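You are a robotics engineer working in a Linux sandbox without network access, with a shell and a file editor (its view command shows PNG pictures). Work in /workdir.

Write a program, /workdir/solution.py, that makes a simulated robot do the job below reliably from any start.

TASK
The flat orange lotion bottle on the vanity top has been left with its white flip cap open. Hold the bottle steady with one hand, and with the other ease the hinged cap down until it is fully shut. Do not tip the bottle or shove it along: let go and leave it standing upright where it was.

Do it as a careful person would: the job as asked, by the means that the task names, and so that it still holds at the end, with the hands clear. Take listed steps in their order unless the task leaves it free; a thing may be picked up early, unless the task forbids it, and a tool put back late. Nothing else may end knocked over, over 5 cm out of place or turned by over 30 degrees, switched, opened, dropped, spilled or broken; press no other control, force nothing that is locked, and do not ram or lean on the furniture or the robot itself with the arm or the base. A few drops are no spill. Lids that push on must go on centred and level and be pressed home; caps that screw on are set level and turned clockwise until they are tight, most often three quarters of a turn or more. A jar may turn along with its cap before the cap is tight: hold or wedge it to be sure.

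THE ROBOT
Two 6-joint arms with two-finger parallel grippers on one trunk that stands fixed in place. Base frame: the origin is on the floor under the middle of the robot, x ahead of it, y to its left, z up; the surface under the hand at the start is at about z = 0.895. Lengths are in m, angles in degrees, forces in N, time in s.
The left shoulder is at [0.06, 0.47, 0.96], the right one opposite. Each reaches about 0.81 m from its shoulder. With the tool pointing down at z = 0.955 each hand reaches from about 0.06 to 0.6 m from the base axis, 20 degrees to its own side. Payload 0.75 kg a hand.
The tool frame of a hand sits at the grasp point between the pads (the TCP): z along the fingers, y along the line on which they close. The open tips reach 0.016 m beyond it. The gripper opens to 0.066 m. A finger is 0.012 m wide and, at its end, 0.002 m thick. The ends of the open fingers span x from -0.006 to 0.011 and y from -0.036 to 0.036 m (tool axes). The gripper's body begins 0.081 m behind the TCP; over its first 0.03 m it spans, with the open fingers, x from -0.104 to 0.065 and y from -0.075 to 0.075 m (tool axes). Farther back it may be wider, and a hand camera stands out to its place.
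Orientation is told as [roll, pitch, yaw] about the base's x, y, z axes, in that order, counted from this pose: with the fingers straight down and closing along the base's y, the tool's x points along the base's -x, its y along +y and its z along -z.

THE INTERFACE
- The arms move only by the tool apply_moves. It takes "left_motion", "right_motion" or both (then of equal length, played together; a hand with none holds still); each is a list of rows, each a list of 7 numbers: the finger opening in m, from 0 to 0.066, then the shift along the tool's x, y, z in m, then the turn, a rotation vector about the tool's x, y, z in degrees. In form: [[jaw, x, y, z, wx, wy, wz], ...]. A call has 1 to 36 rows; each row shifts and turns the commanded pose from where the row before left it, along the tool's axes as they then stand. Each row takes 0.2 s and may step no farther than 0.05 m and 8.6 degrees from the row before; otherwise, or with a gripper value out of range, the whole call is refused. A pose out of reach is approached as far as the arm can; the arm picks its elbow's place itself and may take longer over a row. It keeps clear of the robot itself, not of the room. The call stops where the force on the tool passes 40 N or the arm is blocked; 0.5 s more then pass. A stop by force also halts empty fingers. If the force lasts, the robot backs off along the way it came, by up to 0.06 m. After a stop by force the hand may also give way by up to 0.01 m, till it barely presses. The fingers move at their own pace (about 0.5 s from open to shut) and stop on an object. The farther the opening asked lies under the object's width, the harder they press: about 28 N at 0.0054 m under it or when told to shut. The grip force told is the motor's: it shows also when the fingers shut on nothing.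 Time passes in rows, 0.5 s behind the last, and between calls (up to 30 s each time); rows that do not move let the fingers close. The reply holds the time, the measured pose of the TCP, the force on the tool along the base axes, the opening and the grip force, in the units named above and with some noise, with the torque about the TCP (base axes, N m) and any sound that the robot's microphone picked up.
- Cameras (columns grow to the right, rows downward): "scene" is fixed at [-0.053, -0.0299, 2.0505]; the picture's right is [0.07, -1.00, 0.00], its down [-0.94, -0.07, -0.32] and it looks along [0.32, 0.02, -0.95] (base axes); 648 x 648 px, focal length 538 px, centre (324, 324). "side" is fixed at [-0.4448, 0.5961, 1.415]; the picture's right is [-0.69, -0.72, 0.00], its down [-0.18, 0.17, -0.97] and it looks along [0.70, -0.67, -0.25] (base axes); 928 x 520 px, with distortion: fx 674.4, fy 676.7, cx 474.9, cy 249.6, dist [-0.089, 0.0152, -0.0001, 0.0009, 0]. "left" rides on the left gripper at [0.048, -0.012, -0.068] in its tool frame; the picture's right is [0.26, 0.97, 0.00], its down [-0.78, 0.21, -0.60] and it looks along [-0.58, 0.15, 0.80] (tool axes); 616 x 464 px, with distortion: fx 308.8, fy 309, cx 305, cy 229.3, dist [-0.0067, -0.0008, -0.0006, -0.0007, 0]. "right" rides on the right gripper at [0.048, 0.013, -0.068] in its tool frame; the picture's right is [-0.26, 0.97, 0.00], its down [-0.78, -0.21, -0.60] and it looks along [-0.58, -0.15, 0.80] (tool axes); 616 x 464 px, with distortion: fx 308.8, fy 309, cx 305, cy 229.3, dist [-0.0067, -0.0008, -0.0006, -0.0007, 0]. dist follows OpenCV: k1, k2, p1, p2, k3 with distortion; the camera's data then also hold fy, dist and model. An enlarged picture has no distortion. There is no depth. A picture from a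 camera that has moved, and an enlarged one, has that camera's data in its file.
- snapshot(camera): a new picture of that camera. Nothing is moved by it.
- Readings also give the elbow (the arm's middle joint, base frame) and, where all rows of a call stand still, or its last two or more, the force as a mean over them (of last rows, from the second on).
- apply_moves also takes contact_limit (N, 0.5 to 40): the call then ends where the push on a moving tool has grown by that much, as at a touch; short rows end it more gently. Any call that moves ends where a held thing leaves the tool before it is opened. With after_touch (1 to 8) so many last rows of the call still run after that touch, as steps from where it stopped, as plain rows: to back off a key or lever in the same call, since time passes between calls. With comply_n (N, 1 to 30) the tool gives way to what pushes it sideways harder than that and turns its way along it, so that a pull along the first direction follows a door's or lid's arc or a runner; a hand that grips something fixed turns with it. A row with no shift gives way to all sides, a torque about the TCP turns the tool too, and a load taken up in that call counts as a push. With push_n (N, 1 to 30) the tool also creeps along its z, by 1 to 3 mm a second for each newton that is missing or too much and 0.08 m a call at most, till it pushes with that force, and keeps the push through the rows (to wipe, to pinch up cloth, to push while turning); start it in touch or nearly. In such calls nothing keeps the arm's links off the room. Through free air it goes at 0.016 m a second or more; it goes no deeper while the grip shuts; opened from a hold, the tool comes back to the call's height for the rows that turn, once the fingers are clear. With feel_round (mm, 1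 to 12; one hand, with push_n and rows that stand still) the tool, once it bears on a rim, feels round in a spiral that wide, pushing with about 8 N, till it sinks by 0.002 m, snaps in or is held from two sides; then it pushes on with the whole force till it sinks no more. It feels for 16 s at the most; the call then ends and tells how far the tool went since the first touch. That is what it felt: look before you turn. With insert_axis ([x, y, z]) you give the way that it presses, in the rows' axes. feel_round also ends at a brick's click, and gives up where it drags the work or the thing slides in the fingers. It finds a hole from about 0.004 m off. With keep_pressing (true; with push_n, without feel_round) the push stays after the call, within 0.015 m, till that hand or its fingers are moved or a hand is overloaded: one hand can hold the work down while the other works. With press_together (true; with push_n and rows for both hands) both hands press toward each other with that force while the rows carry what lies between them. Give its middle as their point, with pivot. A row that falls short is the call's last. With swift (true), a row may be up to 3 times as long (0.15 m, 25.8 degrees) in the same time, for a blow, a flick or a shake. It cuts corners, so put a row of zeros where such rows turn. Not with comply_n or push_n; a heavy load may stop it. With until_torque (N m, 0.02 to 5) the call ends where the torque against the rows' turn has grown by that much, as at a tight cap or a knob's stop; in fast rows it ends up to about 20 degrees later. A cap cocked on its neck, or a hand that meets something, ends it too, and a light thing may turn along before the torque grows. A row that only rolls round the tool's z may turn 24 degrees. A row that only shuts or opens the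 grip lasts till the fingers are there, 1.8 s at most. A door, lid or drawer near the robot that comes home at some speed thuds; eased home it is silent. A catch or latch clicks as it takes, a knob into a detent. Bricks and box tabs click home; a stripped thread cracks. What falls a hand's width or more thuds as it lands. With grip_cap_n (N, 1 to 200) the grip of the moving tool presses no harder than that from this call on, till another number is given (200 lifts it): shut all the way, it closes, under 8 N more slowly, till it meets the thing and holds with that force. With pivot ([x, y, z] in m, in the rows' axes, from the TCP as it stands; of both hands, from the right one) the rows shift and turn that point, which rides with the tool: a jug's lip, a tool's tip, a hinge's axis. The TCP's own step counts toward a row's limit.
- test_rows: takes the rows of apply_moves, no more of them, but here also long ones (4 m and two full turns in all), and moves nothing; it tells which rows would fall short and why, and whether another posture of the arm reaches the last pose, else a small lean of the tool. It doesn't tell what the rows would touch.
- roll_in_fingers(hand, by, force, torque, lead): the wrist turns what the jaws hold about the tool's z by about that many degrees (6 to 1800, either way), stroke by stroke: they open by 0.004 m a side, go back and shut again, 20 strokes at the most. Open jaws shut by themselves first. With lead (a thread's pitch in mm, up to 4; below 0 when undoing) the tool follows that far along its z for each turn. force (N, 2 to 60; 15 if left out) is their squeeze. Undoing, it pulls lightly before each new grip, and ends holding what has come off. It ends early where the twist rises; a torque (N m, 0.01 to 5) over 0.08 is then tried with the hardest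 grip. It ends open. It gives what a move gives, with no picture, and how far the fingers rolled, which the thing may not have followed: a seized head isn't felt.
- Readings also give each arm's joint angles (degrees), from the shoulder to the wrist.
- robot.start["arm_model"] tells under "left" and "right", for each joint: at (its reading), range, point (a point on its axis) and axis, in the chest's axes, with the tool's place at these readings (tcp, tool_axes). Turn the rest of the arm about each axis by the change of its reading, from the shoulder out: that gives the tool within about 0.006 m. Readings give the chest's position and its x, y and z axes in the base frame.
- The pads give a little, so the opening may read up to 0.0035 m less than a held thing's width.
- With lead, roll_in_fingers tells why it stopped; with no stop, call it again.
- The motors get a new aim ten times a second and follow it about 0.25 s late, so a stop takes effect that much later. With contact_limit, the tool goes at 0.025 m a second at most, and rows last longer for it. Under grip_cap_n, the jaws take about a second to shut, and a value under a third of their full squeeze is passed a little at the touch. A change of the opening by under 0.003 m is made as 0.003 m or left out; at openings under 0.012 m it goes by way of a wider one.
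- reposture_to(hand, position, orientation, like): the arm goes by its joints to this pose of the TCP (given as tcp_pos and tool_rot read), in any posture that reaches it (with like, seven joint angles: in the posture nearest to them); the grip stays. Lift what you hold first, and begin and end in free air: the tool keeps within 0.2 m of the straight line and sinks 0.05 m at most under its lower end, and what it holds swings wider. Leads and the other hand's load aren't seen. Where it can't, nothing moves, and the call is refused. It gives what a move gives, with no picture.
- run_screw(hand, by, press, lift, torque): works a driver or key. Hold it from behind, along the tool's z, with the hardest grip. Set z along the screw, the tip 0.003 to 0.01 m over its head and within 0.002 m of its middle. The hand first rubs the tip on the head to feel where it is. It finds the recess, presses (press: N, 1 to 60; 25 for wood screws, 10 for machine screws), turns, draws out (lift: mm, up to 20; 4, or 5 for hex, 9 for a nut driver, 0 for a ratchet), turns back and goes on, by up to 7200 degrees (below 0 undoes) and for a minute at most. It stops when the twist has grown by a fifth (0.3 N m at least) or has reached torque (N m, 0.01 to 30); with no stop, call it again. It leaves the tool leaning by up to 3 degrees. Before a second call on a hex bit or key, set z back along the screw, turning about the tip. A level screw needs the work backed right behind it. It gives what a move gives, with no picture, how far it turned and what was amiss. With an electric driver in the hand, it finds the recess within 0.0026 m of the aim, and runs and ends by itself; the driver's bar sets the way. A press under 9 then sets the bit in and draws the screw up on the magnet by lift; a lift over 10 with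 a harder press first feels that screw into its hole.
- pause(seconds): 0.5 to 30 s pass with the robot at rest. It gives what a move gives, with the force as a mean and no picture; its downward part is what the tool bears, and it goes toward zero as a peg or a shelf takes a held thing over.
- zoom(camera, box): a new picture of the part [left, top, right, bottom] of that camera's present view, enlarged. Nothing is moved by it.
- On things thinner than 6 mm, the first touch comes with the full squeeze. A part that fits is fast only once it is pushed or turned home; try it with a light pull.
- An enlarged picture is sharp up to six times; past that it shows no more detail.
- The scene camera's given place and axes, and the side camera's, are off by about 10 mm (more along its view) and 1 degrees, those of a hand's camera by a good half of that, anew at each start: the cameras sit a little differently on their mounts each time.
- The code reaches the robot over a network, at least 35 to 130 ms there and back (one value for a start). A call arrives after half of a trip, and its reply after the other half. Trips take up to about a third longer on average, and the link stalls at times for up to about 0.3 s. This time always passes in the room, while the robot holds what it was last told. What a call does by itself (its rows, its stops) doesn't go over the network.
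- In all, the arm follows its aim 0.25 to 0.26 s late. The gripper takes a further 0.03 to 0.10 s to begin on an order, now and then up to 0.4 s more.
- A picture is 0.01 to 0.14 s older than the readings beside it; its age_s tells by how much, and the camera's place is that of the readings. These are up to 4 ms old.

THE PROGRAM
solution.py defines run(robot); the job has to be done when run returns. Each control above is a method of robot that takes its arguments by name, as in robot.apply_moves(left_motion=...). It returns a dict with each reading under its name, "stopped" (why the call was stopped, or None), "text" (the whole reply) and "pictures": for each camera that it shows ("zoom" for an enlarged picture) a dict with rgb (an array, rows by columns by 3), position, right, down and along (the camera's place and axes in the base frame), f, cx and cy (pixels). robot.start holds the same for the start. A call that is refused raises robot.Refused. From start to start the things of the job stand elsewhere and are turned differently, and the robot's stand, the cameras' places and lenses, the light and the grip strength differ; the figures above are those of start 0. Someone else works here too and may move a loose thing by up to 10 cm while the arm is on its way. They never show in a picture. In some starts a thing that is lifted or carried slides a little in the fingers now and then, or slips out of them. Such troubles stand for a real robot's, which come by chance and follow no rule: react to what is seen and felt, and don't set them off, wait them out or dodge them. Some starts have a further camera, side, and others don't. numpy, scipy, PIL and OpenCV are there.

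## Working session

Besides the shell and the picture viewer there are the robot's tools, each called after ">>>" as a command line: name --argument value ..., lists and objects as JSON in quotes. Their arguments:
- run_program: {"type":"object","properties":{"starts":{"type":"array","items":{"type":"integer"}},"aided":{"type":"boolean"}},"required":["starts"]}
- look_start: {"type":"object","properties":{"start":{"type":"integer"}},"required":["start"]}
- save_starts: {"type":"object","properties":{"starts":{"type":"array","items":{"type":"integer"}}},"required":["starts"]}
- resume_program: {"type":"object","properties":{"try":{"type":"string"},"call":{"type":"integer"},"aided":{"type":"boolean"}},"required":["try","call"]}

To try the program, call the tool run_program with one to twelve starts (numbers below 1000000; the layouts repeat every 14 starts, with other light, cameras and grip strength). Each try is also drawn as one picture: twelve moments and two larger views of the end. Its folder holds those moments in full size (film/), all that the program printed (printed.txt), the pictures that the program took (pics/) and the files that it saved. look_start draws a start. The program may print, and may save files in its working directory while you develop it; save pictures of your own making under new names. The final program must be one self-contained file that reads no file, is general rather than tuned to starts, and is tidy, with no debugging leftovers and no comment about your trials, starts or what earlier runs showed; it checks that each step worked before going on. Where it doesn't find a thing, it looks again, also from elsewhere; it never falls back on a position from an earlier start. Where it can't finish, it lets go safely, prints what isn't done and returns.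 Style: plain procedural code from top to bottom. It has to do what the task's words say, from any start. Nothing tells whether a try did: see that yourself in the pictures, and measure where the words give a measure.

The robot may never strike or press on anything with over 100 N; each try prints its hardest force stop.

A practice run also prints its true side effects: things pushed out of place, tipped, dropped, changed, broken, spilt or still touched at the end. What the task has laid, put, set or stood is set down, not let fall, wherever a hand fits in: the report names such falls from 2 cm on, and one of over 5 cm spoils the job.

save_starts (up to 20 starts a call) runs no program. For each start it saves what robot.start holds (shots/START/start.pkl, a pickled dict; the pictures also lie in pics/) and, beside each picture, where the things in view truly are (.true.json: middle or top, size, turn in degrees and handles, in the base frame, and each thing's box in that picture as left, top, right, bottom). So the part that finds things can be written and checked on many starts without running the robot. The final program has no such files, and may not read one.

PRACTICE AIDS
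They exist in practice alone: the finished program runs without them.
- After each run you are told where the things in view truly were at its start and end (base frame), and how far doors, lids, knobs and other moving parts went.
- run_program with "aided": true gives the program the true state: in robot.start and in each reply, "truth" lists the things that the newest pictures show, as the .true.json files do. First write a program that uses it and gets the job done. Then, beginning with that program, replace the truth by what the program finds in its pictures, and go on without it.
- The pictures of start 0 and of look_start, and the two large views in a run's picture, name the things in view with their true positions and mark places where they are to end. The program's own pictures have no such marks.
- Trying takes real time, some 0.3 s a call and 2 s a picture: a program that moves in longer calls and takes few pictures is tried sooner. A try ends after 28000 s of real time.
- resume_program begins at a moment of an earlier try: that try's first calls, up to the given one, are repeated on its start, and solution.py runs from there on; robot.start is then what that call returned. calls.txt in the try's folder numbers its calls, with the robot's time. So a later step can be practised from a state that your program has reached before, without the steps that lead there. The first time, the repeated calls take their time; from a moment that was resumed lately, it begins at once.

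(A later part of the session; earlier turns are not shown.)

```bash
cd /workdir && cat dev/p0_head.py dev/dbg.py dev/p1_see.py
```

```text
"""Shut the flip cap of the orange lotion bottle: one hand holds the bottle, the other presses the lid home.

A model of the bottle is fitted to the pictures. The fixed cameras give its rough place. Each hand is then
steered by its own camera, relative to the bottle as that hand sees it, which cancels the arm's errors.

The bottle's frame has its origin under the foot, x along the flat faces, y toward the hinge and z up.
A "place" is the pair (origin, axes) of that frame in base coordinates.
"""
import cv2
import numpy as np
from scipy.ndimage import map_coordinates
from scipy.spatial.transform import Rotation

UP = np.array([0.0, 0.0, 1.0])
COUNTER_Z = 0.895


class Unfinished(Exception):
    """A step that could not be done."""


# ---------------------------------------------------------------- geometry

def turn(rotvec):
    return Rotation.from_rotvec(rotvec).as_matrix()


def turn_between(a, b):
    """Rotation vector, in degrees and outer axes, that takes the axes a to the axes b."""
    return Rotation.from_matrix(b @ a.T).as_rotvec(degrees=True)


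def heading(degrees):
    return np.array([np.cos(np.radians(degrees)), np.sin(np.radians(degrees)), 0.0])


def bearing(v):
    return np.degrees(np.arctan2(v[1], v[0]))


def unit(v):
    return v / (np.linalg.norm(v, axis=-1, keepdims=True) + 1e-12)


def pointing(azimuth, dip):
    """Tool axes for fingers that point along the azimuth, dipped below level, with the camera underneath."""
    z = np.cos(np.radians(dip)) * heading(azimuth) - np.sin(np.radians(dip)) * UP
    y = heading(azimuth + 90)
    return np.column_stack([np.cross(y, z), y, z])


def on_bottle(place, points):
    return place[0] + np.asarray(points) @ place[1].T


import pickle
LOG = []
def DBG(*a):
    print(*a)
def KEEP(*a):
    LOG.append(a)
def SAVE():
    pickle.dump(LOG, open('log.pkl', 'wb'))
def TRUTH(r):
    T = {o['name']: o for o in r.get('truth', [])}
    b, c = T.get('after sun lotion'), T.get('after sun lotion cap')
    return (b and (b['centre'], b['yaw'], b['tilt']), c and c['now'])

# ---------------------------------------------------------------- the bottle's shape

MIDDLE = np.array([0.0, 0.0, 0.13])
HINGE = np.array([0.0, 0.016, 0.183])
LEVELS = np.array([0.0, 0.082, 0.1493, 0.1538, 0.166])
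WIDTHS = np.array([0.826, 1.0, 0.858, 0.808, 0.44])
AROUND = np.linspace(0, 2 * np.pi, 60, endpoint=False)
LABEL_TOP = 0.132


def body_point(angle, z, proud=0.0):
    scale = np.interp(z, LEVELS, WIDTHS)
    c, s = np.cos(angle), np.sin(angle)
    r = (np.abs(c) ** 3 + np.abs(s) ** 3) ** (-1 / 3)
    return np.stack(np.broadcast_arrays((0.0351 * scale + proud) * r * c, (0.0202 * scale + proud) * r * s, z), -1)


def disc(radius, y, heights):
    return np.vstack([np.column_stack([radius * np.cos(AROUND), y + radius * np.sin(AROUND), np.full(len(AROUND), z)])
                      for z in heights])


def label(first, last, bottom):
    """The white part of a label: its facets, and points on its border with the border's direction and the normal."""
    angles = np.linspace(first, last, 25)
    low = bottom(body_point(angles, 0.056)[:, 0])
    grid = np.array([body_point(angles, z + 0 * low, 0.0009) for z in (low, LEVELS[1], LABEL_TOP)])
    facets = np.stack([grid[:-1, :-1], grid[:-1, 1:], grid[1:, 1:], grid[1:, :-1]], 2).reshape(-1, 4, 3)
    rising = np.linspace(low[0], LABEL_TOP, 25)
    points, along, normals = [], [], []
    for a, z in ((angles, low), (last + 0 * low, rising), (angles[::-1], LABEL_TOP + 0 * low), (first + 0 * low, rising[::-1])):
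        side = body_point(a, z, 0.0009)
        normal = np.cross(body_point(a + 1e-3, z) - body_point(a, z), body_point(a, z + 1e-4) - body_point(a, z))
        points.append(side[1:-1])
        along.append(unit(side[2:] - side[:-2]))
        normals.append(unit(normal)[1:-1])
    return facets, np.vstack(points), np.vstack(along), np.vstack(normals)


BODY = body_point(AROUND[None], LEVELS[:, None]).reshape(-1, 3)
COLLAR = disc(0.0164, 0.0, (0.1644, 0.182))
LID_DISC = disc(0.0162, -0.016, (0.0015, 0.006))
LID_TAB = np.array([[x, y, z] for x in (-0.007, 0.007) for y in (-0.031, -0.038) for z in (0.003, 0.006)])
BACK_LABEL = label(0.553, np.pi - 0.553, lambda x: 0.0237 + 0 * x)
FRONT_LABEL = label(np.pi + 0.485, 2 * np.pi - 0.485, lambda x: 0.0562 + 0.0037 * np.cos(130 * x))
LABEL_FACETS, LABEL_POINTS, LABEL_ALONG, LABEL_NORMALS = (np.concatenate(p) for p in zip(BACK_LABEL, FRONT_LABEL))


def lid_parts(opening):
    swing = turn([-np.radians(opening), 0, 0])
    return [HINGE + part @ swing.T for part in (LID_DISC, LID_TAB)]


# ---------------------------------------------------------------- pictures

def camera_axes(picture):
    return np.column_stack([picture["right"], picture["down"], picture["along"]])


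def project(picture, points):
    d = (points - picture["position"]) @ camera_axes(picture)
    depth = np.maximum(d[..., 2], 0.005)
    x, y = d[..., 0] / depth, d[..., 1] / depth
    if "dist" in picture:
        k1, k2 = picture["dist"][:2]
        r2 = np.minimum(x * x + y * y, 2.0)
        x, y = x * (1 + r2 * (k1 + r2 * k2)), y * (1 + r2 * (k1 + r2 * k2))
    return np.stack([picture["cx"] + picture["f"] * x, picture["cy"] + picture.get("fy", picture["f"]) * y], -1)


def pixels_per_mm(picture, point):
    return 0.001 * picture["f"] / max(0.03, (point - picture["position"]) @ picture["along"])


def sample(image, pixels):
    return map_coordinates(image, [pixels[..., 1] - 0.5, pixels[..., 0] - 0.5], order=1, cval=np.nan)


def orange_mask(picture):
    r, g, b = np.moveaxis(cv2.blur(picture["rgb"].astype(np.float32), (3, 3)), 2, 0)
    return ((b < 0.43 * r) & (r > 65) & (g > 0.27 * r) & (g < 0.74 * r) & (g > 1.1 * b)).astype(np.float32)


def outline(pixels, points, spacing):
    """Evenly spaced points on the outline of a convex part, their outward normals in the picture, and the polygon."""
    corners = cv2.convexHull(pixels.astype(np.float32), returnPoints=False)[:, 0]
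    polygon, points = pixels[corners], points[corners]
    sides = np.roll(polygon, -1, 0) - polygon
    run = np.r_[0, np.cumsum(np.linalg.norm(sides, axis=1))]
    at = np.arange(spacing / 2, run[-1], spacing)
    k = np.searchsorted(run, at) - 1
    share = ((at - run[k]) / (run[k + 1] - run[k]))[:, None]
    return points[k] + share * (np.roll(points, -1, 0) - points)[k], unit(sides[k])[:, ::-1] * [1, -1], polygon


def depth_in(polygon, pixels):
    """How far pixels lie inside a convex polygon (below 0: outside)."""
    outward = unit(np.roll(polygon, -1, 0) - polygon)[:, ::-1] * [1, -1]
    return ((polygon[None] - pixels[:, None]) * outward).sum(2).min(1)


def find_edges(image, pixels, normals, reach, least):
    """The steepest fall of the image along each normal within reach, and whether there is a clear one."""
    offsets = np.arange(-reach - 1.5, reach + 1.51, 0.5)
    profile = sample(image, pixels[:, None] + offsets[None, :, None] * normals[:, None])
    fall, offsets = np.nan_to_num(profile[:, :-6] - profile[:, 6:]), offsets[3:-3]
    weight = np.clip(fall - 0.5 * fall.max(1, keepdims=True), 0, None)
    weight *= np.abs(offsets - offsets[fall.argmax(1)][:, None]) < 3.5
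    found = pixels + ((weight * offsets).sum(1) / (weight.sum(1) + 1e-9))[:, None] * normals
    return found, fall.max(1) > least


def robust_step(misfit, x, sigma, scale):
    """Gauss-Newton steps on misfit(x), with outliers beyond scale played down and x held toward 0 by sigma."""
    for _ in range(4):
        e = misfit(x)
        jacobian = np.column_stack([(misfit(x + 1e-5 * d) - e) / 1e-5 for d in np.eye(len(x))])
        weighted = jacobian.T / (scale ** 2 + e ** 2)
        x = x - np.linalg.solve(weighted @ jacobian + np.diag(sigma ** -2), weighted @ e + x / sigma ** 2)
    return x


# ---------------------------------------------------------------- fitting the bottle

def orange_template(picture, place, opening, shrink):
    """The bottle's orange parts as the camera would show them, shrunk, and the template's corner in that picture."""
    def pixels(points):
        return project(picture, on_bottle(place, points)) * shrink
    size = np.array(picture["rgb"].shape[1::-1]) * shrink
    body = pixels(BODY)
    corner = np.floor(np.clip(body.min(0) - 2, -0.3 * size, size))
    end = np.ceil(np.clip(body.max(0) + 2, corner + 2, 1.3 * size))
    template = np.zeros((end - corner)[::-1].astype(int), np.float32)

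    def fixed_point(p):
        return np.round((p - corner - 0.5) * 16).astype(np.int32)
    cv2.fillConvexPoly(template, cv2.convexHull(fixed_point(body)), 1.0, shift=4)
    facets = pixels(LABEL_FACETS)
    a, b = facets[:, 2] - facets[:, 0], facets[:, 3] - facets[:, 1]
    white = list(fixed_point(facets[a[:, 0] * b[:, 1] < a[:, 1] * b[:, 0]]))
    if (picture["position"] - place[0]) @ place[1][:, 2] > LEVELS[-1]:
        white += [cv2.convexHull(fixed_point(pixels(part))) for part in [COLLAR] + lid_parts(opening)]
    for polygon in white:
        cv2.fillConvexPoly(template, polygon, 0.0, shift=4)
    return template, corner.astype(int)


def best_match(picture, places, opening, reach, level):
    """Slide each of the places by up to reach (m) across the view; return the one that covers the orange best.

    With level, the bottle keeps its height. The second result is the share of overlap, 0 to 1.
    """
    middle = on_bottle(places[0], MIDDLE)
    per_mm = pixels_per_mm(picture, middle)
    shrink = min(2.0, 1.0 / per_mm)
    orange = cv2.resize(orange_mask(picture), None, fx=shrink, fy=shrink, interpolation=cv2.INTER_AREA)
    slide = max(1, int(1000 * reach * per_mm * shrink))
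    pad = slide + max(orange.shape) // 3 + 4
    orange, seen = np.pad(orange, pad), np.pad(np.ones_like(orange), pad)
    best = (places[0], 0.0)
    for place in places:
        template, corner = orange_template(picture, place, opening, shrink)
        left, top = corner + pad - slide
        window = np.s_[top:top + template.shape[0] + 2 * slide, left:left + template.shape[1] + 2 * slide]
        surround = cv2.dilate(template, np.ones((7, 7), np.uint8))
        both = cv2.matchTemplate(orange[window], template, cv2.TM_CCORR)
        either = (cv2.matchTemplate(seen[window], template, cv2.TM_CCORR) - both
                  + cv2.matchTemplate(orange[window], surround, cv2.TM_CCORR))
        _, overlap, _, at = cv2.minMaxLoc(both / np.maximum(either, 0.5 * template.sum() + 1))
        if overlap > best[1]:
            middle = on_bottle(place, MIDDLE)
            shift = camera_axes(picture)[:, :2] @ (np.array(at) - slide) / (1000 * shrink * pixels_per_mm(picture, middle))
            if level:
                ray = middle + shift - picture["position"]
                shift = shift - ray * shift[2] / min(ray[2], -0.1)
            best = ((place[0] + shift, place[1]), overlap)
    return best


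def orange_borders(picture, place, opening):
    """Model points where the camera should see the orange end, with normals that point away from the orange."""
    def pixels(points):
        return project(picture, on_bottle(place, points))
    mm = pixels_per_mm(picture, on_bottle(place, MIDDLE))
    eye = (picture["position"] - place[0]) @ place[1]
    rim, rim_normals, body = outline(pixels(BODY), BODY, 2.5 * mm)
    neck, neck_normals, collar = outline(pixels(COLLAR), COLLAR, 2.0 * mm)
    lid = np.vstack(lid_parts(opening))
    lid = outline(pixels(lid), lid, mm)[2]
    from_above = eye[2] > LEVELS[-1]

    def uncovered(points):
        return ~(from_above & (np.maximum(depth_in(collar, pixels(points)), depth_in(lid, pixels(points))) > -mm))
    labelled = (np.abs(rim[:, 1]) > 0.14 * np.abs(rim[:, 0])) & (rim[:, 2] > 0.015) & (rim[:, 2] < LABEL_TOP + 0.002)
    on_rim = ~labelled & (rim[:, 2] < 0.162) & uncovered(rim)
    on_neck = from_above & (depth_in(body, pixels(neck)) > 2 * mm) & (depth_in(lid, pixels(neck)) < -mm)
    facing = (LABEL_NORMALS * unit(eye - LABEL_POINTS)).sum(1)
    on_label = uncovered(LABEL_POINTS) & np.where(LABEL_POINTS[:, 2] > LABEL_TOP - 1e-4, facing > 0.02,
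                                                  (facing > 0.2) & (depth_in(body, pixels(LABEL_POINTS)) > 2 * mm))
    label_normals = unit(pixels(LABEL_POINTS + 1e-4 * LABEL_ALONG) - pixels(LABEL_POINTS))[:, ::-1] * [1, -1]
    points = np.vstack([rim[on_rim], neck[on_neck], LABEL_POINTS[on_label]])
    normals = np.vstack([rim_normals[on_rim], -neck_normals[on_neck], label_normals[on_label]])
    size = np.array(picture["rgb"].shape[1::-1])
    shown = ((pixels(points) > 5) & (pixels(points) < size - 5)).all(1)
    for polygon in picture.get("fingers", ()):
        shown &= depth_in(polygon, pixels(points)) < -6
    return points[shown], normals[shown]


def refine(picture, place, opening, sigma, reaches=(8, 5, 3, 2, 1.5, 1.5)):
    """Fit the place to the borders of the orange. Returns it with the share of the borders that agree.

    sigma tells how far the place may be off: three shifts in m and three turns in radians.
    """
    rgb = picture["rgb"].astype(np.float32)
    orangeness = rgb[..., 0] - 1.3 * rgb[..., 2]
    middle = on_bottle(place, MIDDLE)
    mm = pixels_per_mm(picture, middle)

    def moved(x):
        axes = turn(x[3:]) @ place[1]
        return middle + x[:3] - axes @ MIDDLE, axes
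    x = np.zeros(6)
    for reach in reaches:
        points, normals = orange_borders(picture, moved(x), opening)
        if len(points) < 15:
            return place, 0.0
        found, clear = find_edges(orangeness, project(picture, on_bottle(moved(x), points)), normals, max(3, reach * mm), 20)

        def misfit(x):
            return ((project(picture, on_bottle(moved(x), points)) - found) * normals).sum(1)[clear] / mm
        x = robust_step(misfit, x, np.array(sigma), 0.3 * reach)
    return moved(x), float((np.abs(misfit(x)) < max(0.6, 1 / mm)).sum() / len(points))


def lid_evidence(picture, place, openings):
    """For each opening of the lid, how well edges in the picture follow its outline, 0 to 1."""
    def pixels(points):
        return project(picture, on_bottle(place, points))
    mm = pixels_per_mm(picture, on_bottle(place, HINGE))
    smooth = cv2.GaussianBlur(np.log(picture["rgb"].astype(np.float32) + 30), (0, 0), max(0.8, 0.2 * mm))
    slopes = [[cv2.Sobel(smooth[..., c], cv2.CV_32F, 1 - k, k) * mm / 8 for k in (0, 1)] for c in (0, 2)]
    collar = outline(pixels(COLLAR), COLLAR, mm)[2]
    evidence = []
    for opening in openings:
        parts = [outline(pixels(part), part, mm) for part in lid_parts(opening)]
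        scores = []
        for (points, normals, _), other in zip(parts, parts[::-1]):
            at = pixels(points)
            free = (depth_in(other[2], at) < 0) & (depth_in(collar, at) < -0.8 * mm)
            at, normals = at[free], normals[free]
            along = normals[:, ::-1] * [1, -1]
            across = np.linspace(-0.6, 0.6, 5)[:, None, None, None] * normals
            grid = at + mm * (across + np.linspace(-1, 1, 5)[:, None, None] * along)
            strength = 0
            for gx, gy in slopes:
                g = np.nan_to_num(np.stack([sample(gx, grid), sample(gy, grid)], -1))
                clean = np.abs((g * normals).sum(-1).mean(1)) - 1.5 * np.abs((g * along).sum(-1)).mean(1)
                strength = np.maximum(strength, clean.max(0))
            scores.append(strength / (strength + 0.05))
        evidence.append(np.concatenate(scores + [[0.0]]).mean())
    return np.array(evidence)
```

```bash
cd /workdir && cat dev/p2_find.py dev/p3_move.py
```

```text
# ---------------------------------------------------------------- finding the bottle

OPENINGS = np.arange(25, 126, 5)


def upright(foot, yaw):
    return np.array([foot[0], foot[1], COUNTER_Z]), turn(np.radians(yaw) * UP)


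def at_height(picture, ray, z):
    return picture["position"] + ray * (z - picture["position"][2]) / min(ray[2], -1e-3)


def candidates(picture):
    """Rough places of the orange things in the picture that could be the bottle, likeliest first."""
    orange = orange_mask(picture)
    count, blobs, _, centres = cv2.connectedComponentsWithStats(cv2.dilate(orange, np.ones((9, 9))).astype(np.uint8))
    areas = np.bincount(blobs.ravel(), orange.ravel(), count)
    found = []
    for k in 1 + np.argsort(-areas[1:])[:12]:
        ray = camera_axes(picture) @ np.r_[(centres[k] - [picture["cx"], picture["cy"]]) / picture["f"], 1]
        spot = at_height(picture, ray, COUNTER_Z + 0.11)
        if 0.05 < spot[0] < 0.85 and abs(spot[1]) < 0.5 and areas[k] > 120 * pixels_per_mm(picture, spot) ** 2:
            for reach in (0.08, 0.02):
                place, overlap = best_match(picture, [upright(spot, yaw) for yaw in range(0, 360, 15)], 60, reach, True)
                spot = place[0]
            if overlap > 0.25 and spot[0] < 0.75:
                found.append((overlap, place))
    return [place for _, place in sorted(found, key=lambda item: -item[0])]


def identify(picture, place):
    """Fit the bottle either way round near the place. Returns (place, opening of the lid), or None if it isn't there."""
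    fits = []
    for side in (0, 180):
        fit = place
        for spread, reach in ((range(-90, 90, 10), 0.03), (range(-9, 10, 3), 0.01)):
            yaw = bearing(fit[1][:, 0])
            fit, _ = best_match(picture, [upright(fit[0], yaw + side + d) for d in spread], 60, reach, True)
            side = 0
        fit, _ = refine(picture, fit, 60, [0.02, 0.02, 0.02, 0.02, 0.02, 0.2], (5, 3, 2))
        lid = lid_evidence(picture, fit, OPENINGS)
        opening = OPENINGS[lid.argmax()]
        fit, agreed = refine(picture, fit, opening, [0.02, 0.02, 0.02, 0.02, 0.02, 0.2], (2, 1.5))
        overlap = best_match(picture, [fit], opening, 0.001, True)[1]
        fits.append((agreed + overlap + lid.max(), agreed, overlap, fit, opening))
    DBG("identify", [np.round([*f[:3], f[4], bearing(f[3][1][:, 0])], 2).tolist() for f in fits])
    _, agreed, overlap, fit, opening = max(fits, key=lambda item: item[0])
    if agreed < 0.6 or overlap < 0.45:
        return None
    middle = on_bottle(fit, MIDDLE)
    return upright(at_height(picture, unit(middle - picture["position"]), COUNTER_Z + MIDDLE[2]), bearing(fit[1][:, 0])), opening


def box_round(picture, points):
    """A square part of the picture round the points, enlarged no more than stays sharp."""
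    height, width = picture["rgb"].shape[:2]
    pixels = project(picture, points)
    half = np.clip(0.6 * np.ptp(pixels, axis=0).max(), height / 12, height / 2)
    centre = np.clip((pixels.min(0) + pixels.max(0)) / 2, half, [width - half, height - half])
    return [int(v) for v in np.r_[centre - half, centre + half]]


def search_with(robot, camera, picture):
    for place in candidates(picture)[:3]:
        box = box_round(picture, on_bottle(place, np.vstack([BODY, disc(0.035, 0.0, (0.2, 0.22))])))
        found = identify(robot.zoom(camera=camera, box=box)["pictures"]["zoom"], place)
        if found:
            return found
    return None


# ---------------------------------------------------------------- the hands' cameras

OPEN = 0.066
TIP = np.array([0.0085, 0.0, 0.0158])


def nominal_mount(name):
    s = 1 if name == "left" else -1
    axes = np.array([[0.256 * s, 0.9667, 0.0], [-0.7757, 0.2055 * s, -0.5968], [-0.5769, 0.1527 * s, 0.8024]]).T
    return np.array([0.0475, -0.0125 * s, -0.068]), Rotation.from_matrix(axes).as_matrix()


def finger_edges(jaw, side, length):
    """The three straight edges that bound a finger's end as its camera sees it, in tool axes."""
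    y = jaw / 2
    inner, tip, outer = np.array([-0.00125, y, 0.01576]), np.array([0.00854, y, 0.01576]), np.array([0.00854, y + 0.00224, 0.01576])
    edges = [(inner + length * np.array([-0.348, 0.0933, -1]), inner), (inner, tip), (outer, outer + length * np.array([0.207, 0.42, -1]))]
    return np.array(edges) * [1, side, 1]


def with_pose(picture, position, axes):
    return dict(picture, position=position, right=axes[:, 0], down=axes[:, 1], along=axes[:, 2])


def calibrate(name, picture, jaw):
    """Where the camera truly sits on the hand, from the outline of the open fingers; None if that isn't clear."""
    position, axes = nominal_mount(name)
    points, along = [], []
    for side in (-1, 1):
        for a, b in finger_edges(jaw, side, 0.028):
            points += [a + t * (b - a) for t in np.linspace(0.12, 0.88, 12)]
            along += [side * unit(b - a)] * 12
    points, along = np.array(points), np.array(along)

    def pixels(x, p=points):
        return project(with_pose(picture, position + x[:3], turn(x[3:]) @ axes), p)

    def normals(x):
        return unit(pixels(x, points + 1e-4 * along) - pixels(x))[:, ::-1] * [1, -1]
    light = picture["rgb"].astype(np.float32).max(2)
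    dark = cv2.GaussianBlur(np.clip((95 - light) / 45, 0, 1), (0, 0), 2)
    across, deep = np.arange(-0.0135, 0.014, 0.0015), np.arange(-0.024, 0.025, 0.003)
    shifts = np.stack(np.meshgrid(across, across, deep), -1).reshape(-1, 3) @ axes.T
    x = np.zeros(6)
    tried, out = pixels(x, points - shifts[:, None]), 4 * normals(x)
    x[:3] = shifts[np.nan_to_num(sample(dark, tried - out) - sample(dark, tried + out)).sum(1).argmax()]
    for reach in (10, 6, 4, 3):
        out = normals(x)
        found, clear = find_edges(-light, pixels(x), out, reach, 12)

        def misfit(x):
            return ((pixels(x) - found) * out).sum(1)[clear]
        x = robust_step(misfit, x, np.array([0.007] * 3 + [0.007] * 3), 0.15 * reach)
    agreed = (np.abs(misfit(x)) < 0.8).sum() / len(points)
    DBG("calibrate", name, round(agreed, 2), (x[:3] * 1000).round(1), np.degrees(x[3:]).round(1))
    return (position + x[:3], turn(x[3:]) @ axes) if agreed > 0.75 else None


def hand_view(hand, picture):
    """The picture with the camera put where it truly sits on the hand, and with the fingers' outlines."""
    position, axes = nominal_mount(hand["name"])
    hand["axes"] = Rotation.from_matrix(camera_axes(picture) @ axes.T).as_matrix()
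    hand["tcp"] = picture["position"] - hand["axes"] @ position
    position, axes = hand["mount"] or (position, axes)
    view = with_pose(picture, hand["tcp"] + hand["axes"] @ position, hand["axes"] @ axes)
    corners = [hand["tcp"] + finger_edges(hand["jaw"], side, 0.055).reshape(-1, 3) @ hand["axes"].T for side in (-1, 1)]
    view["fingers"] = [cv2.convexHull(project(view, c).astype(np.float32))[:, 0] for c in corners]
    return view


def track(view, place, opening, rough):
    """The bottle's place in a hand's view, starting from where it is expected; None if it isn't there."""
    sigma = [0.02] * 3 + [0.07] * 3
    fit, agreed = (place, 0.0) if rough else refine(view, place, opening, sigma)
    if agreed < 0.8:
        guess = place
        for reach, size in ((0.06, 1.0), (0.015, 0.5)):
            middle = on_bottle(guess, MIDDLE)
            sight = unit(middle - view["position"])
            tilts = [turn(sight * size * roll) @ guess[1] for roll in (0, -0.12, -0.06, 0.06, 0.12)]
            tries = [(middle + sight * size * d - axes @ MIDDLE, axes) for d in (0, -0.03, -0.015, 0.015, 0.03) for axes in tilts]
            guess, _ = best_match(view, tries, opening, reach, False)
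        fit, agreed = max((fit, agreed), refine(view, guess, opening, sigma), key=lambda item: item[1])
    DBG("track", round(agreed, 2), ((on_bottle(fit, MIDDLE) - on_bottle(place, MIDDLE)) @ place[1] * 1000).round(1), (turn_between(place[1], fit[1]) @ place[1]).round(1))
    return fit if agreed > 0.6 else None


# ---------------------------------------------------------------- the arms

SHOULDERS = {"left": np.array([0.06, 0.47, 0.96]), "right": np.array([0.06, -0.47, 0.96])}
UPPER_ARM, FOREARM, WRIST_TO_TCP = 0.3059, 0.3, 0.2
TOOL_DOWN = np.diag([-1.0, 1.0, -1.0])
GRIP_POINT = np.array([0.0, 0.0, 0.112])


def posture(name, tcp, axes):
    """Joint angles for a pose of the tool, the wrist's distance from the shoulder, and the elbow's position."""
    wrist = tcp - WRIST_TO_TCP * axes[:, 2]
    out = wrist - SHOULDERS[name]
    reach, azimuth = np.linalg.norm(out), bearing(out)
    rise = np.arcsin(out[2] / reach) + np.arccos(np.clip((reach ** 2 + UPPER_ARM ** 2 - FOREARM ** 2) / (2 * reach * UPPER_ARM), -1, 1))
    elbow = SHOULDERS[name] + UPPER_ARM * (np.cos(rise) * heading(azimuth) + np.sin(rise) * UP)
    fore, across = unit(wrist - elbow), heading(azimuth + 90)
    m = np.array([fore, across, np.cross(fore, across)]) @ np.column_stack([axes[:, 2], axes[:, 1], -axes[:, 0]])
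    roll, bend, twist = np.degrees([np.arctan2(m[1, 0], -m[2, 0]), np.arccos(np.clip(m[0, 0], -1, 1)), np.arctan2(m[0, 1], m[0, 2])])
    if abs(roll) > 140:
        roll, bend, twist = roll - 180 * np.sign(roll), -bend, twist - 180 * np.sign(twist)
    s = 1 if name == "right" else -1
    shoulder = 78.77 - np.degrees(rise)
    joints = [s * azimuth, shoulder, 0.0, 90 - np.degrees(np.arcsin(fore[2])) - shoulder, s * roll, bend, s * twist]
    return np.array(joints), reach, elbow


def strain(name, tcp, axes):
    """A cost for poses near the end of the arm's reach or with the wrist nearly straight or bent far."""
    joints, reach, _ = posture(name, tcp, axes)
    bend = abs(joints[5])
    return (np.maximum(0, [(reach - 0.57) / 0.012, (0.3 - reach) / 0.02, (22 - bend) / 10, (bend - 95) / 8]) ** 2).sum()


def arm_balls(name, tcp, axes, jaw):
    """Balls (x, y, z, radius) that cover a hand and its forearm."""
    balls = [(0, y, -0.096, 0.028) for y in (-0.055, -0.02, 0.02, 0.055)]
    balls += [(0, 0, -0.135, 0.035), (0, 0, -0.18, 0.035), (-0.084, 0, -0.117, 0.031), (-0.045, 0, -0.125, 0.025), (0.048, 0, -0.078, 0.026)]
    balls += [(0, s * (jaw / 2 + y), z, r) for s in (-1, 1) for y, z, r in ((0.002, 0.008, 0.01), (0.008, -0.018, 0.016), (0.016, -0.052, 0.026))]
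    balls = np.array(balls)
    forearm = np.linspace(tcp - WRIST_TO_TCP * axes[:, 2], posture(name, tcp, axes)[2], 7)
    return np.column_stack([np.vstack([tcp + balls[:, :3] @ axes.T, forearm]), np.r_[balls[:, 3], [0.04] * 7]])


def clearance(a, b):
    return (np.linalg.norm(a[:, None, :3] - b[None, :, :3], axis=2) - a[:, None, 3] - b[None, :, 3]).min()


def plan(place):
    """Choose who holds and who presses, and each hand's tool axes in the bottle's frame."""
    yaw, back = bearing(place[1][:, 0]), place[1][:, 1]
    grip, top = on_bottle(place, GRIP_POINT), on_bottle(place, [0, 0, 0.19])
    best = (np.inf,)
    for holder, presser, outward in (("left", "right", 1), ("right", "left", -1)):
        presses = []
        for swing in range(-30, 61, 10):
            azimuth = bearing(top - SHOULDERS[presser]) + outward * swing
            for dip in (25, 32, 40, 48):
                axes = pointing(azimuth, dip)
                tcp = top - axes @ TIP
                cost = strain(presser, tcp + 0.035 * UP, axes) + (swing / 30) ** 2 + ((dip - 45) / 20) ** 2
                cost += 0.5 * max(0, heading(azimuth) @ back) ** 2
                presses.append((cost, axes, np.vstack([arm_balls(presser, tcp + d, axes, 0) for d in (-0.01 * back, 0.025 * UP + 0.02 * back)])))
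        for azimuth in ((yaw + 180) % 360 - 180, yaw % 360 - 180):
            for dip in (8, 14, 20, 26):
                axes = pointing(azimuth, dip)
                cost = strain(holder, grip, axes) + 0.5 * strain(holder, grip - 0.07 * axes[:, 2], axes)
                cost += ((dip - 18) / 12) ** 2 + (max(0, abs(azimuth) - 85) / 15) ** 2
                balls = arm_balls(holder, grip, axes, 0.04)
                for press_cost, press_axes, press_balls in presses:
                    total = cost + press_cost + (max(0, 0.035 - clearance(balls, press_balls)) / 0.012) ** 2
                    if total < best[0]:
                        best = (total, holder, place[1].T @ axes, presser, place[1].T @ press_axes)
    DBG("plan", round(best[0], 1), best[1], [np.round([bearing(place[1] @ a[:, 2]), np.degrees(np.arcsin(-a[2, 2]))]) for a in best[2::2]])
    return best[1:]


def note(hand, reply):
    """Keep the hand's readings from a reply."""
    name = hand["name"]
    hand["tcp"] = np.array(reply[name + "_tcp_pos"], float)
    hand["axes"] = Rotation.from_euler("xyz", reply[name + "_tool_rot"], degrees=True).as_matrix() @ TOOL_DOWN
    hand["jaw"] = max(0.0, reply[name + "_grip_width"])
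    hand["force"] = np.array(reply[name + "_wrist_force"], float)
    return reply


def shift(robot, hand, steps, rotation=(0, 0, 0), speed=0.1, rest=0, **options):
    """Move the hand by each of the steps in turn, and by a rotation vector in degrees, all in base axes."""
    legs = [(np.asarray(step, float), max(1, int(np.ceil(np.linalg.norm(step) / (0.2 * speed))))) for step in steps]
    stretch = max(1, int(np.ceil(np.linalg.norm(rotation) / (4 * sum(n for _, n in legs)))))
    parts = [step / (n * stretch) for step, n in legs for _ in range(n * stretch)]
    spin, axes, rows = np.asarray(rotation, float) / len(parts), hand["axes"], []
    for part in parts:
        rows.append([hand["grip"], *(part @ axes), *(spin @ axes)])
        axes = turn(np.radians(spin)) @ axes
    rows = np.array(rows + [[hand["grip"], 0, 0, 0, 0, 0, 0]] * rest).tolist()
    for first in range(0, len(rows), 36):
        reply = note(hand, robot.apply_moves(**{hand["name"] + "_motion": rows[first:first + 36]}, **options))
        if reply["stopped"]:
            break
    return reply


def offset(hand, point, axes):
    """The shift and the turn that take the hand to a pose given in the bottle's frame."""
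    return on_bottle(hand["place"], point) - hand["tcp"], turn_between(hand["axes"], hand["place"][1] @ axes)


def go(robot, hand, point, axes, **options):
    step, rotation = offset(hand, point, axes)
    reply = shift(robot, hand, [step], rotation, **options)
    DBG("go", hand["name"], (step @ hand["place"][1] * 1000).round(1), "left", (offset(hand, point, axes)[0] @ hand["place"][1] * 1000).round(1), (offset(hand, point, axes)[1] @ hand["place"][1]).round(1), hand["force"], reply["stopped"])
    return reply


def swing_to(robot, hand, tcp, axes):
    """Take the arm through free air to a pose, in the posture that the plan reckons with."""
    orientation = Rotation.from_matrix(axes @ TOOL_DOWN).as_euler("xyz", degrees=True)
    reply = robot.reposture_to(hand=hand["name"], position=tcp.tolist(), orientation=orientation.tolist(),
                               like=posture(hand["name"], tcp, axes)[0].tolist())
    return note(hand, reply)


def set_jaw(robot, hand, grip, **options):
    hand["grip"] = grip
    return shift(robot, hand, [np.zeros(3)], **options)


def look(robot, hand, opening, rough=False):
    """Update the bottle's place as this hand sees it. Returns the view, or None if the bottle isn't seen."""
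    picture = robot.snapshot(camera=hand["name"])["pictures"][hand["name"]]
    if hand["mount"] is None:
        hand["mount"] = calibrate(hand["name"], picture, hand["jaw"])
    view = hand_view(hand, picture)
    place = track(view, hand["place"], opening, rough)
    KEEP("look", view, place, opening)
    if place is None:
        return None
    hand["place"] = place
    return view
```

```bash
cd /workdir && cat dev/e3.py; cat runs/005_start1/printed.txt
```

```text
def run(robot):
    try:
        job(robot)
    finally:
        SAVE()

def job(robot):
    s = robot.start
    hands = {}
    for name in ("left", "right"):
        hands[name] = hand = {"name": name, "grip": OPEN}
        note(hand, s)
        hand["mount"] = calibrate(name, s["pictures"][name], hand["jaw"])
    place, opening = search_with(robot, "scene", s["pictures"]["scene"])
    def side(tag):
        box = box_round(s["pictures"]["side"], on_bottle(place, disc(0.03, 0, (0.09, 0.25))))
        r = robot.zoom(camera="side", box=box); KEEP(tag, r["pictures"]["zoom"]); DBG(tag, TRUTH(r))
    h, Rh, p, Rp = plan(place)
    H, P = hands[h], hands[p]
    H["place"] = P["place"] = place
    swing_to(robot, H, on_bottle(place, GRIP_POINT - 0.16 * Rh[:, 2]), place[1] @ Rh)
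    look(robot, H, opening, True)
    tgt = GRIP_POINT - 0.075 * Rh[:, 2]
    go(robot, H, tgt, Rh)
    for k in range(6):
        r = note(H, robot.pause(seconds=0.5 if k < 4 else 2)); DBG("  settle", r["clock"], (offset(H, tgt, Rh)[0] @ H["place"][1] * 1000).round(1), H["force"])
    for sgn in (1, -1):
        for k in range(5):
            r = shift(robot, H, [H["place"][1][:, 1] * 0.0015 * sgn]); DBG("  step", sgn, r["clock"], (offset(H, tgt, Rh)[0] @ H["place"][1] * 1000).round(1), H["force"])
    for d in (0.075, 0.035, 0.003, 0.003, 0.003):
        look(robot, H, opening)
        go(robot, H, GRIP_POINT - d * Rh[:, 2], Rh, speed=0.05, rest=2)
    look(robot, H, opening)
    DBG("before grip", (offset(H, GRIP_POINT, Rh)[0] @ H["place"][1] * 1000).round(1))
    set_jaw(robot, H, 0.048)
    r = set_jaw(robot, H, 0.0, grip_cap_n=12, rest=3)
    DBG("grip", H["jaw"], r[h + "_gripper_force"], H["force"])
    look(robot, H, opening); side("gripped")
    flat = unit(Rp[:, 2] * [1, 1, 0])
    swing_to(robot, P, on_bottle(place, 0.21 * UP - 0.14 * flat), place[1] @ Rp)
    look(robot, P, opening, True)
    go(robot, P, 0.225 * UP - 0.06 * flat, Rp, rest=2)
    look(robot, P, opening)
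    def tip(angle):
        a = np.radians(angle + 7)
        return HINGE + [0, 0.010 - 0.036 * np.cos(a), 0.036 * np.sin(a) - 0.001] - Rp @ TIP
    P["grip"] = 0.0
    go(robot, P, tip(opening + 30) + 0.018 * UP - 0.03 * flat, Rp, grip_cap_n=10)
    go(robot, P, tip(opening + 30) + 0.012 * UP, Rp, speed=0.05, rest=2)
    look(robot, P, opening); side("hover")
    for a in list(range(opening + 30, 0, -15)) + [0]:
        r = go(robot, P, tip(a), Rp, speed=0.03)
        DBG("  ", a, r["clock"], [l for l in r["text"].split("\n") if not l.startswith(("left", "right", "chest", "clock"))], r[h + "_wrist_force"])
        if a in (60, 30, 0): side("arc%d" % a)
    for k in range(8):
        r = shift(robot, P, [-0.004 * P["place"][1][:, 2]], speed=0.01)
        extra = [l for l in r["text"].split("\n") if not l.startswith(("left", "right", "chest", "clock"))]
        DBG("press", (offset(P, tip(0), Rp)[0] @ P["place"][1] * 1000).round(1), P["force"], extra, r["stopped"])
        if k % 2: side("press%d" % k)
        if extra or r["stopped"]: 
            DBG(r.keys()); break
    side("pressed")
    shift(robot, P, [(0.02 + 0.004 * k) * UP], speed=0.03)
    side("lifted")
    P["grip"] = OPEN
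    go(robot, P, 0.225 * UP - 0.06 * flat, Rp, rest=2)
    for hand in (P, H):
        v = look(robot, hand, 0)
        z = robot.zoom(camera=hand["name"], box=box_round(v, on_bottle(hand["place"], disc(0.02, 0, (0.14, 0.21)))))["pictures"]["zoom"]
        KEEP("endzoom", hand_view(hand, z), hand["place"], 0)
    go(robot, P, 0.25 * UP - 0.14 * flat, Rp)
    set_jaw(robot, H, OPEN)
    look(robot, H, 0)
    go(robot, H, GRIP_POINT - 0.12 * Rh[:, 2], Rh, speed=0.05)
    side("end")
calibrate left 1.0 [-0.2  0.7  3.6] [ 0.2  0.4 -0.4]
calibrate right 1.0 [ 1.1 -3.1  4.9] [-0.2  0.3  0.2]
identify [[2.11, 0.68, 0.8, 75.0, -109.87], [1.62, 0.57, 0.67, 90.0, 67.28]]
plan 0.4 right [array([70., 20.]), array([-56.,  40.])]
track 0.81 [-8.5 -3.7 -4. ] [-2.6 -0.2 -1.7]
go right [-88.7  -7.  -31.9] left [-3.6  0.4  6.6] [0.1 0.6 0.2] [-8.6 -8.5  0.4] None
  settle 6.5 [-2.8  0.3  6.5] [-8.1 -9.4 -0.3]
  settle 7.6 [-2.6  0.3  6.2] [-7.1 -8.7  1.2]
  settle 8.7 [-2.3  0.3  6. ] [-7.  -8.   1.5]
  settle 9.9 [-2.   0.2  6. ] [-5.8 -6.5  1. ]
  settle 12.5 [-1.6  0.1  5.7] [-3.9 -6.6  1.1]
  settle 15.1 [-1.6  0.1  5.5] [-2.7 -4.5  1.9]
  step 1 15.9 [-1.6  0.1  5.4] [-6.1 -3.8  0.7]
  step 1 16.7 [-2.2 -1.2  6.9] [-11.5  -6.6  -0.3]
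  step 1 17.6 [-1.7 -2.6  6.8] [-11.5  -5.9  -0.6]
  step 1 18.4 [-1.5 -4.3  7. ] [-11.3  -5.8   0. ]
  step 1 19.2 [-2.  -6.2  6.7] [-12.7  -6.9  -1.1]
  step -1 20.0 [-1.8 -6.3  6.6] [-8.1 -7.3  1.3]
  step -1 20.9 [-1.  -5.   6.2] [-2.3 -4.8  1.1]
  step -1 21.7 [-0.7 -4.2  5.8] [ 0.1 -3.6  1.5]
  step -1 22.5 [ 0.1 -2.7  6. ] [ 1.6 -1.7  2.1]
  step -1 23.3 [ 0.8 -1.8  6. ] [4.8 1.4 1.9]
track 0.85 [2.6 1.2 2.1] [-0.1  0.8  0.8]
go right [3.  1.1 7.3] left [1.7 0.4 5.1] [0.1 0.8 0.1] [8.3 8.7 1. ] None
track 0.82 [-0.3  0.1 -0. ] [ 0.   0.1 -0.2]
go right [-36.3   0.5  -8.1] left [-4.2  1.  -5.2] [-0.4 -0.6 -0.3] [-9.2 -9.5 -0.2] None
track 0.94 [ 0.6 -0.3  0.2] [0.  0.1 0.8]
go right [-33.7   1.5 -16.1] left [ 0.4 -0.7 -1.5] [ 0.   0.2 -0.1] [ -8.1 -11.3   1.7] None
track 0.83 [-0.2  0.5  0.2] [-0.  -0.5 -0.2]
go right [-0.3  0.5 -1.4] left [ 0.9 -0.2  0.6] [-0.  -0.1 -0.4] [ -9.  -10.4   0.2] None
track 0.83 [-0.6  0.1  0.2] [-0.1  0.4  0.1]
go right [-0.1  0.2  0.7] left [ 0.8 -1.3 -0.7] [0.  0.1 0.3] [-5.  -8.7  1.4] None
track 0.89 [-0.4 -0.   0.6] [-0.   0.2 -0.1]
before grip [-2.5 -1.  -0.9]
grip 0.0384 9.8 [-3.4 -3.4  1.4]
track 0.85 [-0.2  0.6  0. ] [ 0.1 -0.2 -0. ]
gripped (([0.402, -0.03, 0.986], -110.0, 0), 60.0)
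track 0.97 [-6.8 -1.   2.4] [-1.1 -3.2  1.3]
go left [39.8 64.  16.8] left [-0.7  1.6  6.3] [ 0.3 -0.2  0.2] [-10.   11.7  -7.8] None
track 0.99 [ 2.3 -1.6 -0.2] [-0.1  0.2  0.5]
go left [15.9 59.  31.4] left [ 0.5 -0.7  0.4] [ 0.1 -0.2  0. ] [-13.7  15.6 -10.3] None
go left [18.2 23.5 -5.6] left [ 1.7 -2.9 -1. ] [-0.   0.  -0.4] [-7.8 10.7 -3. ] None
track 0.33 [-57.1  56.9  62.2] [-0.8  5.   4.8]
hover (([0.402, -0.03, 0.986], -110.0, 0), 60.0)
go left [  1.   -2.3 -13.2] left [-0.4 -3.7  3.1] [ 0.5 -0.3 -0.3] [ 7.  -8.2  7.6] None
   105 44.7 [] [-2.3, -2.3, 1.8]
go left [ -0.4 -12.8   5.5] left [-2.6 -3.8 19.4] [ 1.4 -1.   0.1] [ 16.5 -21.3   8.4] None
   90 45.9 [] [-2.6, -3.2, 2.0]
go left [ -2.6 -13.2  19.3] left [ 0.6  0.8 -1.1] [-0.2  0.1  0.1] [ 16.8 -19.4   8.2] None
   75 47.4 [] [-2.0, -2.1, 0.9]
go left [ 0.6 -8.3 -3.6] left [ 0.6 -0.2 -0.3] [-0.2 -0.   0.1] [ 16.  -18.8   7.9] None
   60 48.4 [] [-2.1, -2.6, 1.7]
arc60 (([0.402, -0.03, 0.986], -110.0, 0), 50.3)
go left [ 0.6 -8.3 -5.1] left [-0.4  0.  -0. ] [-0.3 -0.   0.1] [ 14.1 -18.3   7.5] None
   45 49.5 [] [-2.1, -2.1, 0.9]
go left [-0.4 -6.6 -6.7] left [ 0.5  0.2 -0.8] [ 0.3 -0.1 -0. ] [ 14.1 -18.5   7.3] None
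   30 50.6 [] [-2.4, -1.0, 1.1]
arc30 (([0.402, -0.029, 0.986], -110.0, 0), 31.1)
go left [ 0.5 -4.4 -9. ] left [-0.2 -0.4 -0.3] [ 0.2  0.2 -0.1] [ 13.9 -17.2   5.7] None
   15 51.8 [] [-0.9, -1.8, 2.5]
go left [-0.2 -2.8 -9.4] left [ 0.6 -0.  -5.9] [-0.9  0.4 -0.2] [ 13.8 -16.3   6.9] None
   0 52.8 [] [-1.7, -2.4, 1.4]
arc0 (([0.402, -0.029, 0.986], -110.0, 0), 5.6)
press [ 0.3  1.5 -5.7] [ 12.6 -17.1   8.4] [] None
press [-0.7  2.5 -5.6] [ 11.1 -14.8   9.2] [] None
press1 (([0.402, -0.029, 0.986], -110.0, 0), 5.0)
press [-0.7  2.5 -5.2] [ 11.2 -14.2  10.7] [] None
press [ 0.2  3.3 -5. ] [  8.2 -12.6  10.8] [] None
press3 (([0.402, -0.029, 0.986], -110.0, 0), 4.2)
press [ 0.   3.1 -4.8] [  9.6 -14.   12.6] [] None
press [ 0.1  2.9 -2.6] [  8.3 -13.3  14.6] ['heard: click'] None
press5 (([0.402, -0.029, 0.986], -110.0, 0), -0.0)
dict_keys(['stopped', 'text', 'clock', 'left_tcp_pos', 'left_tool_rot', 'left_wrist_force', 'left_ft_torque', 'left_grip_width', 'left_gripper_force', 'left_joint angles', 'left_elbow', 'right_tcp_pos', 'right_tool_rot', 'right_wrist_force', 'right_ft_torque', 'right_grip_width', 'right_gripper_force', 'right_joint angles', 'right_elbow', "left joints allow a turn about the tool's z of", 'chest position', 'chest axes', 'heard', 'truth', 'pictures'])
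pressed (([0.402, -0.029, 0.986], -110.0, 0), -0.0)
lifted (([0.402, -0.029, 0.986], -110.0, 0), -0.0)
go left [-31.5 -27.1  -9.2] left [-4.5 -2.8 12.7] [ 1.  -0.8  0.2] [  9.7 -16.6   5.5] None
track 0.97 [-0.2 -0.1 -0.2] [ 0.1  0.1 -0.2]
track 0.89 [-0.3 -0.1 -0.4] [-0.   0.   0.1]
go left [-52.4 -66.6  37.2] left [-0.3 -0.4 -4.7] [-0.6  0.2 -0.1] [  8.3 -13.    5.3] None
track 0.85 [0.1 0.1 0.2] [ 0.   0.  -0.2]
go right [111.3  -0.6  39.2] left [ 3.7 -3.2  8.5] [ 0.2  0.9 -0.2] [10.7  9.9 -2.4] None
end (([0.402, -0.029, 0.986], -110.0, 0), -0.0)
```

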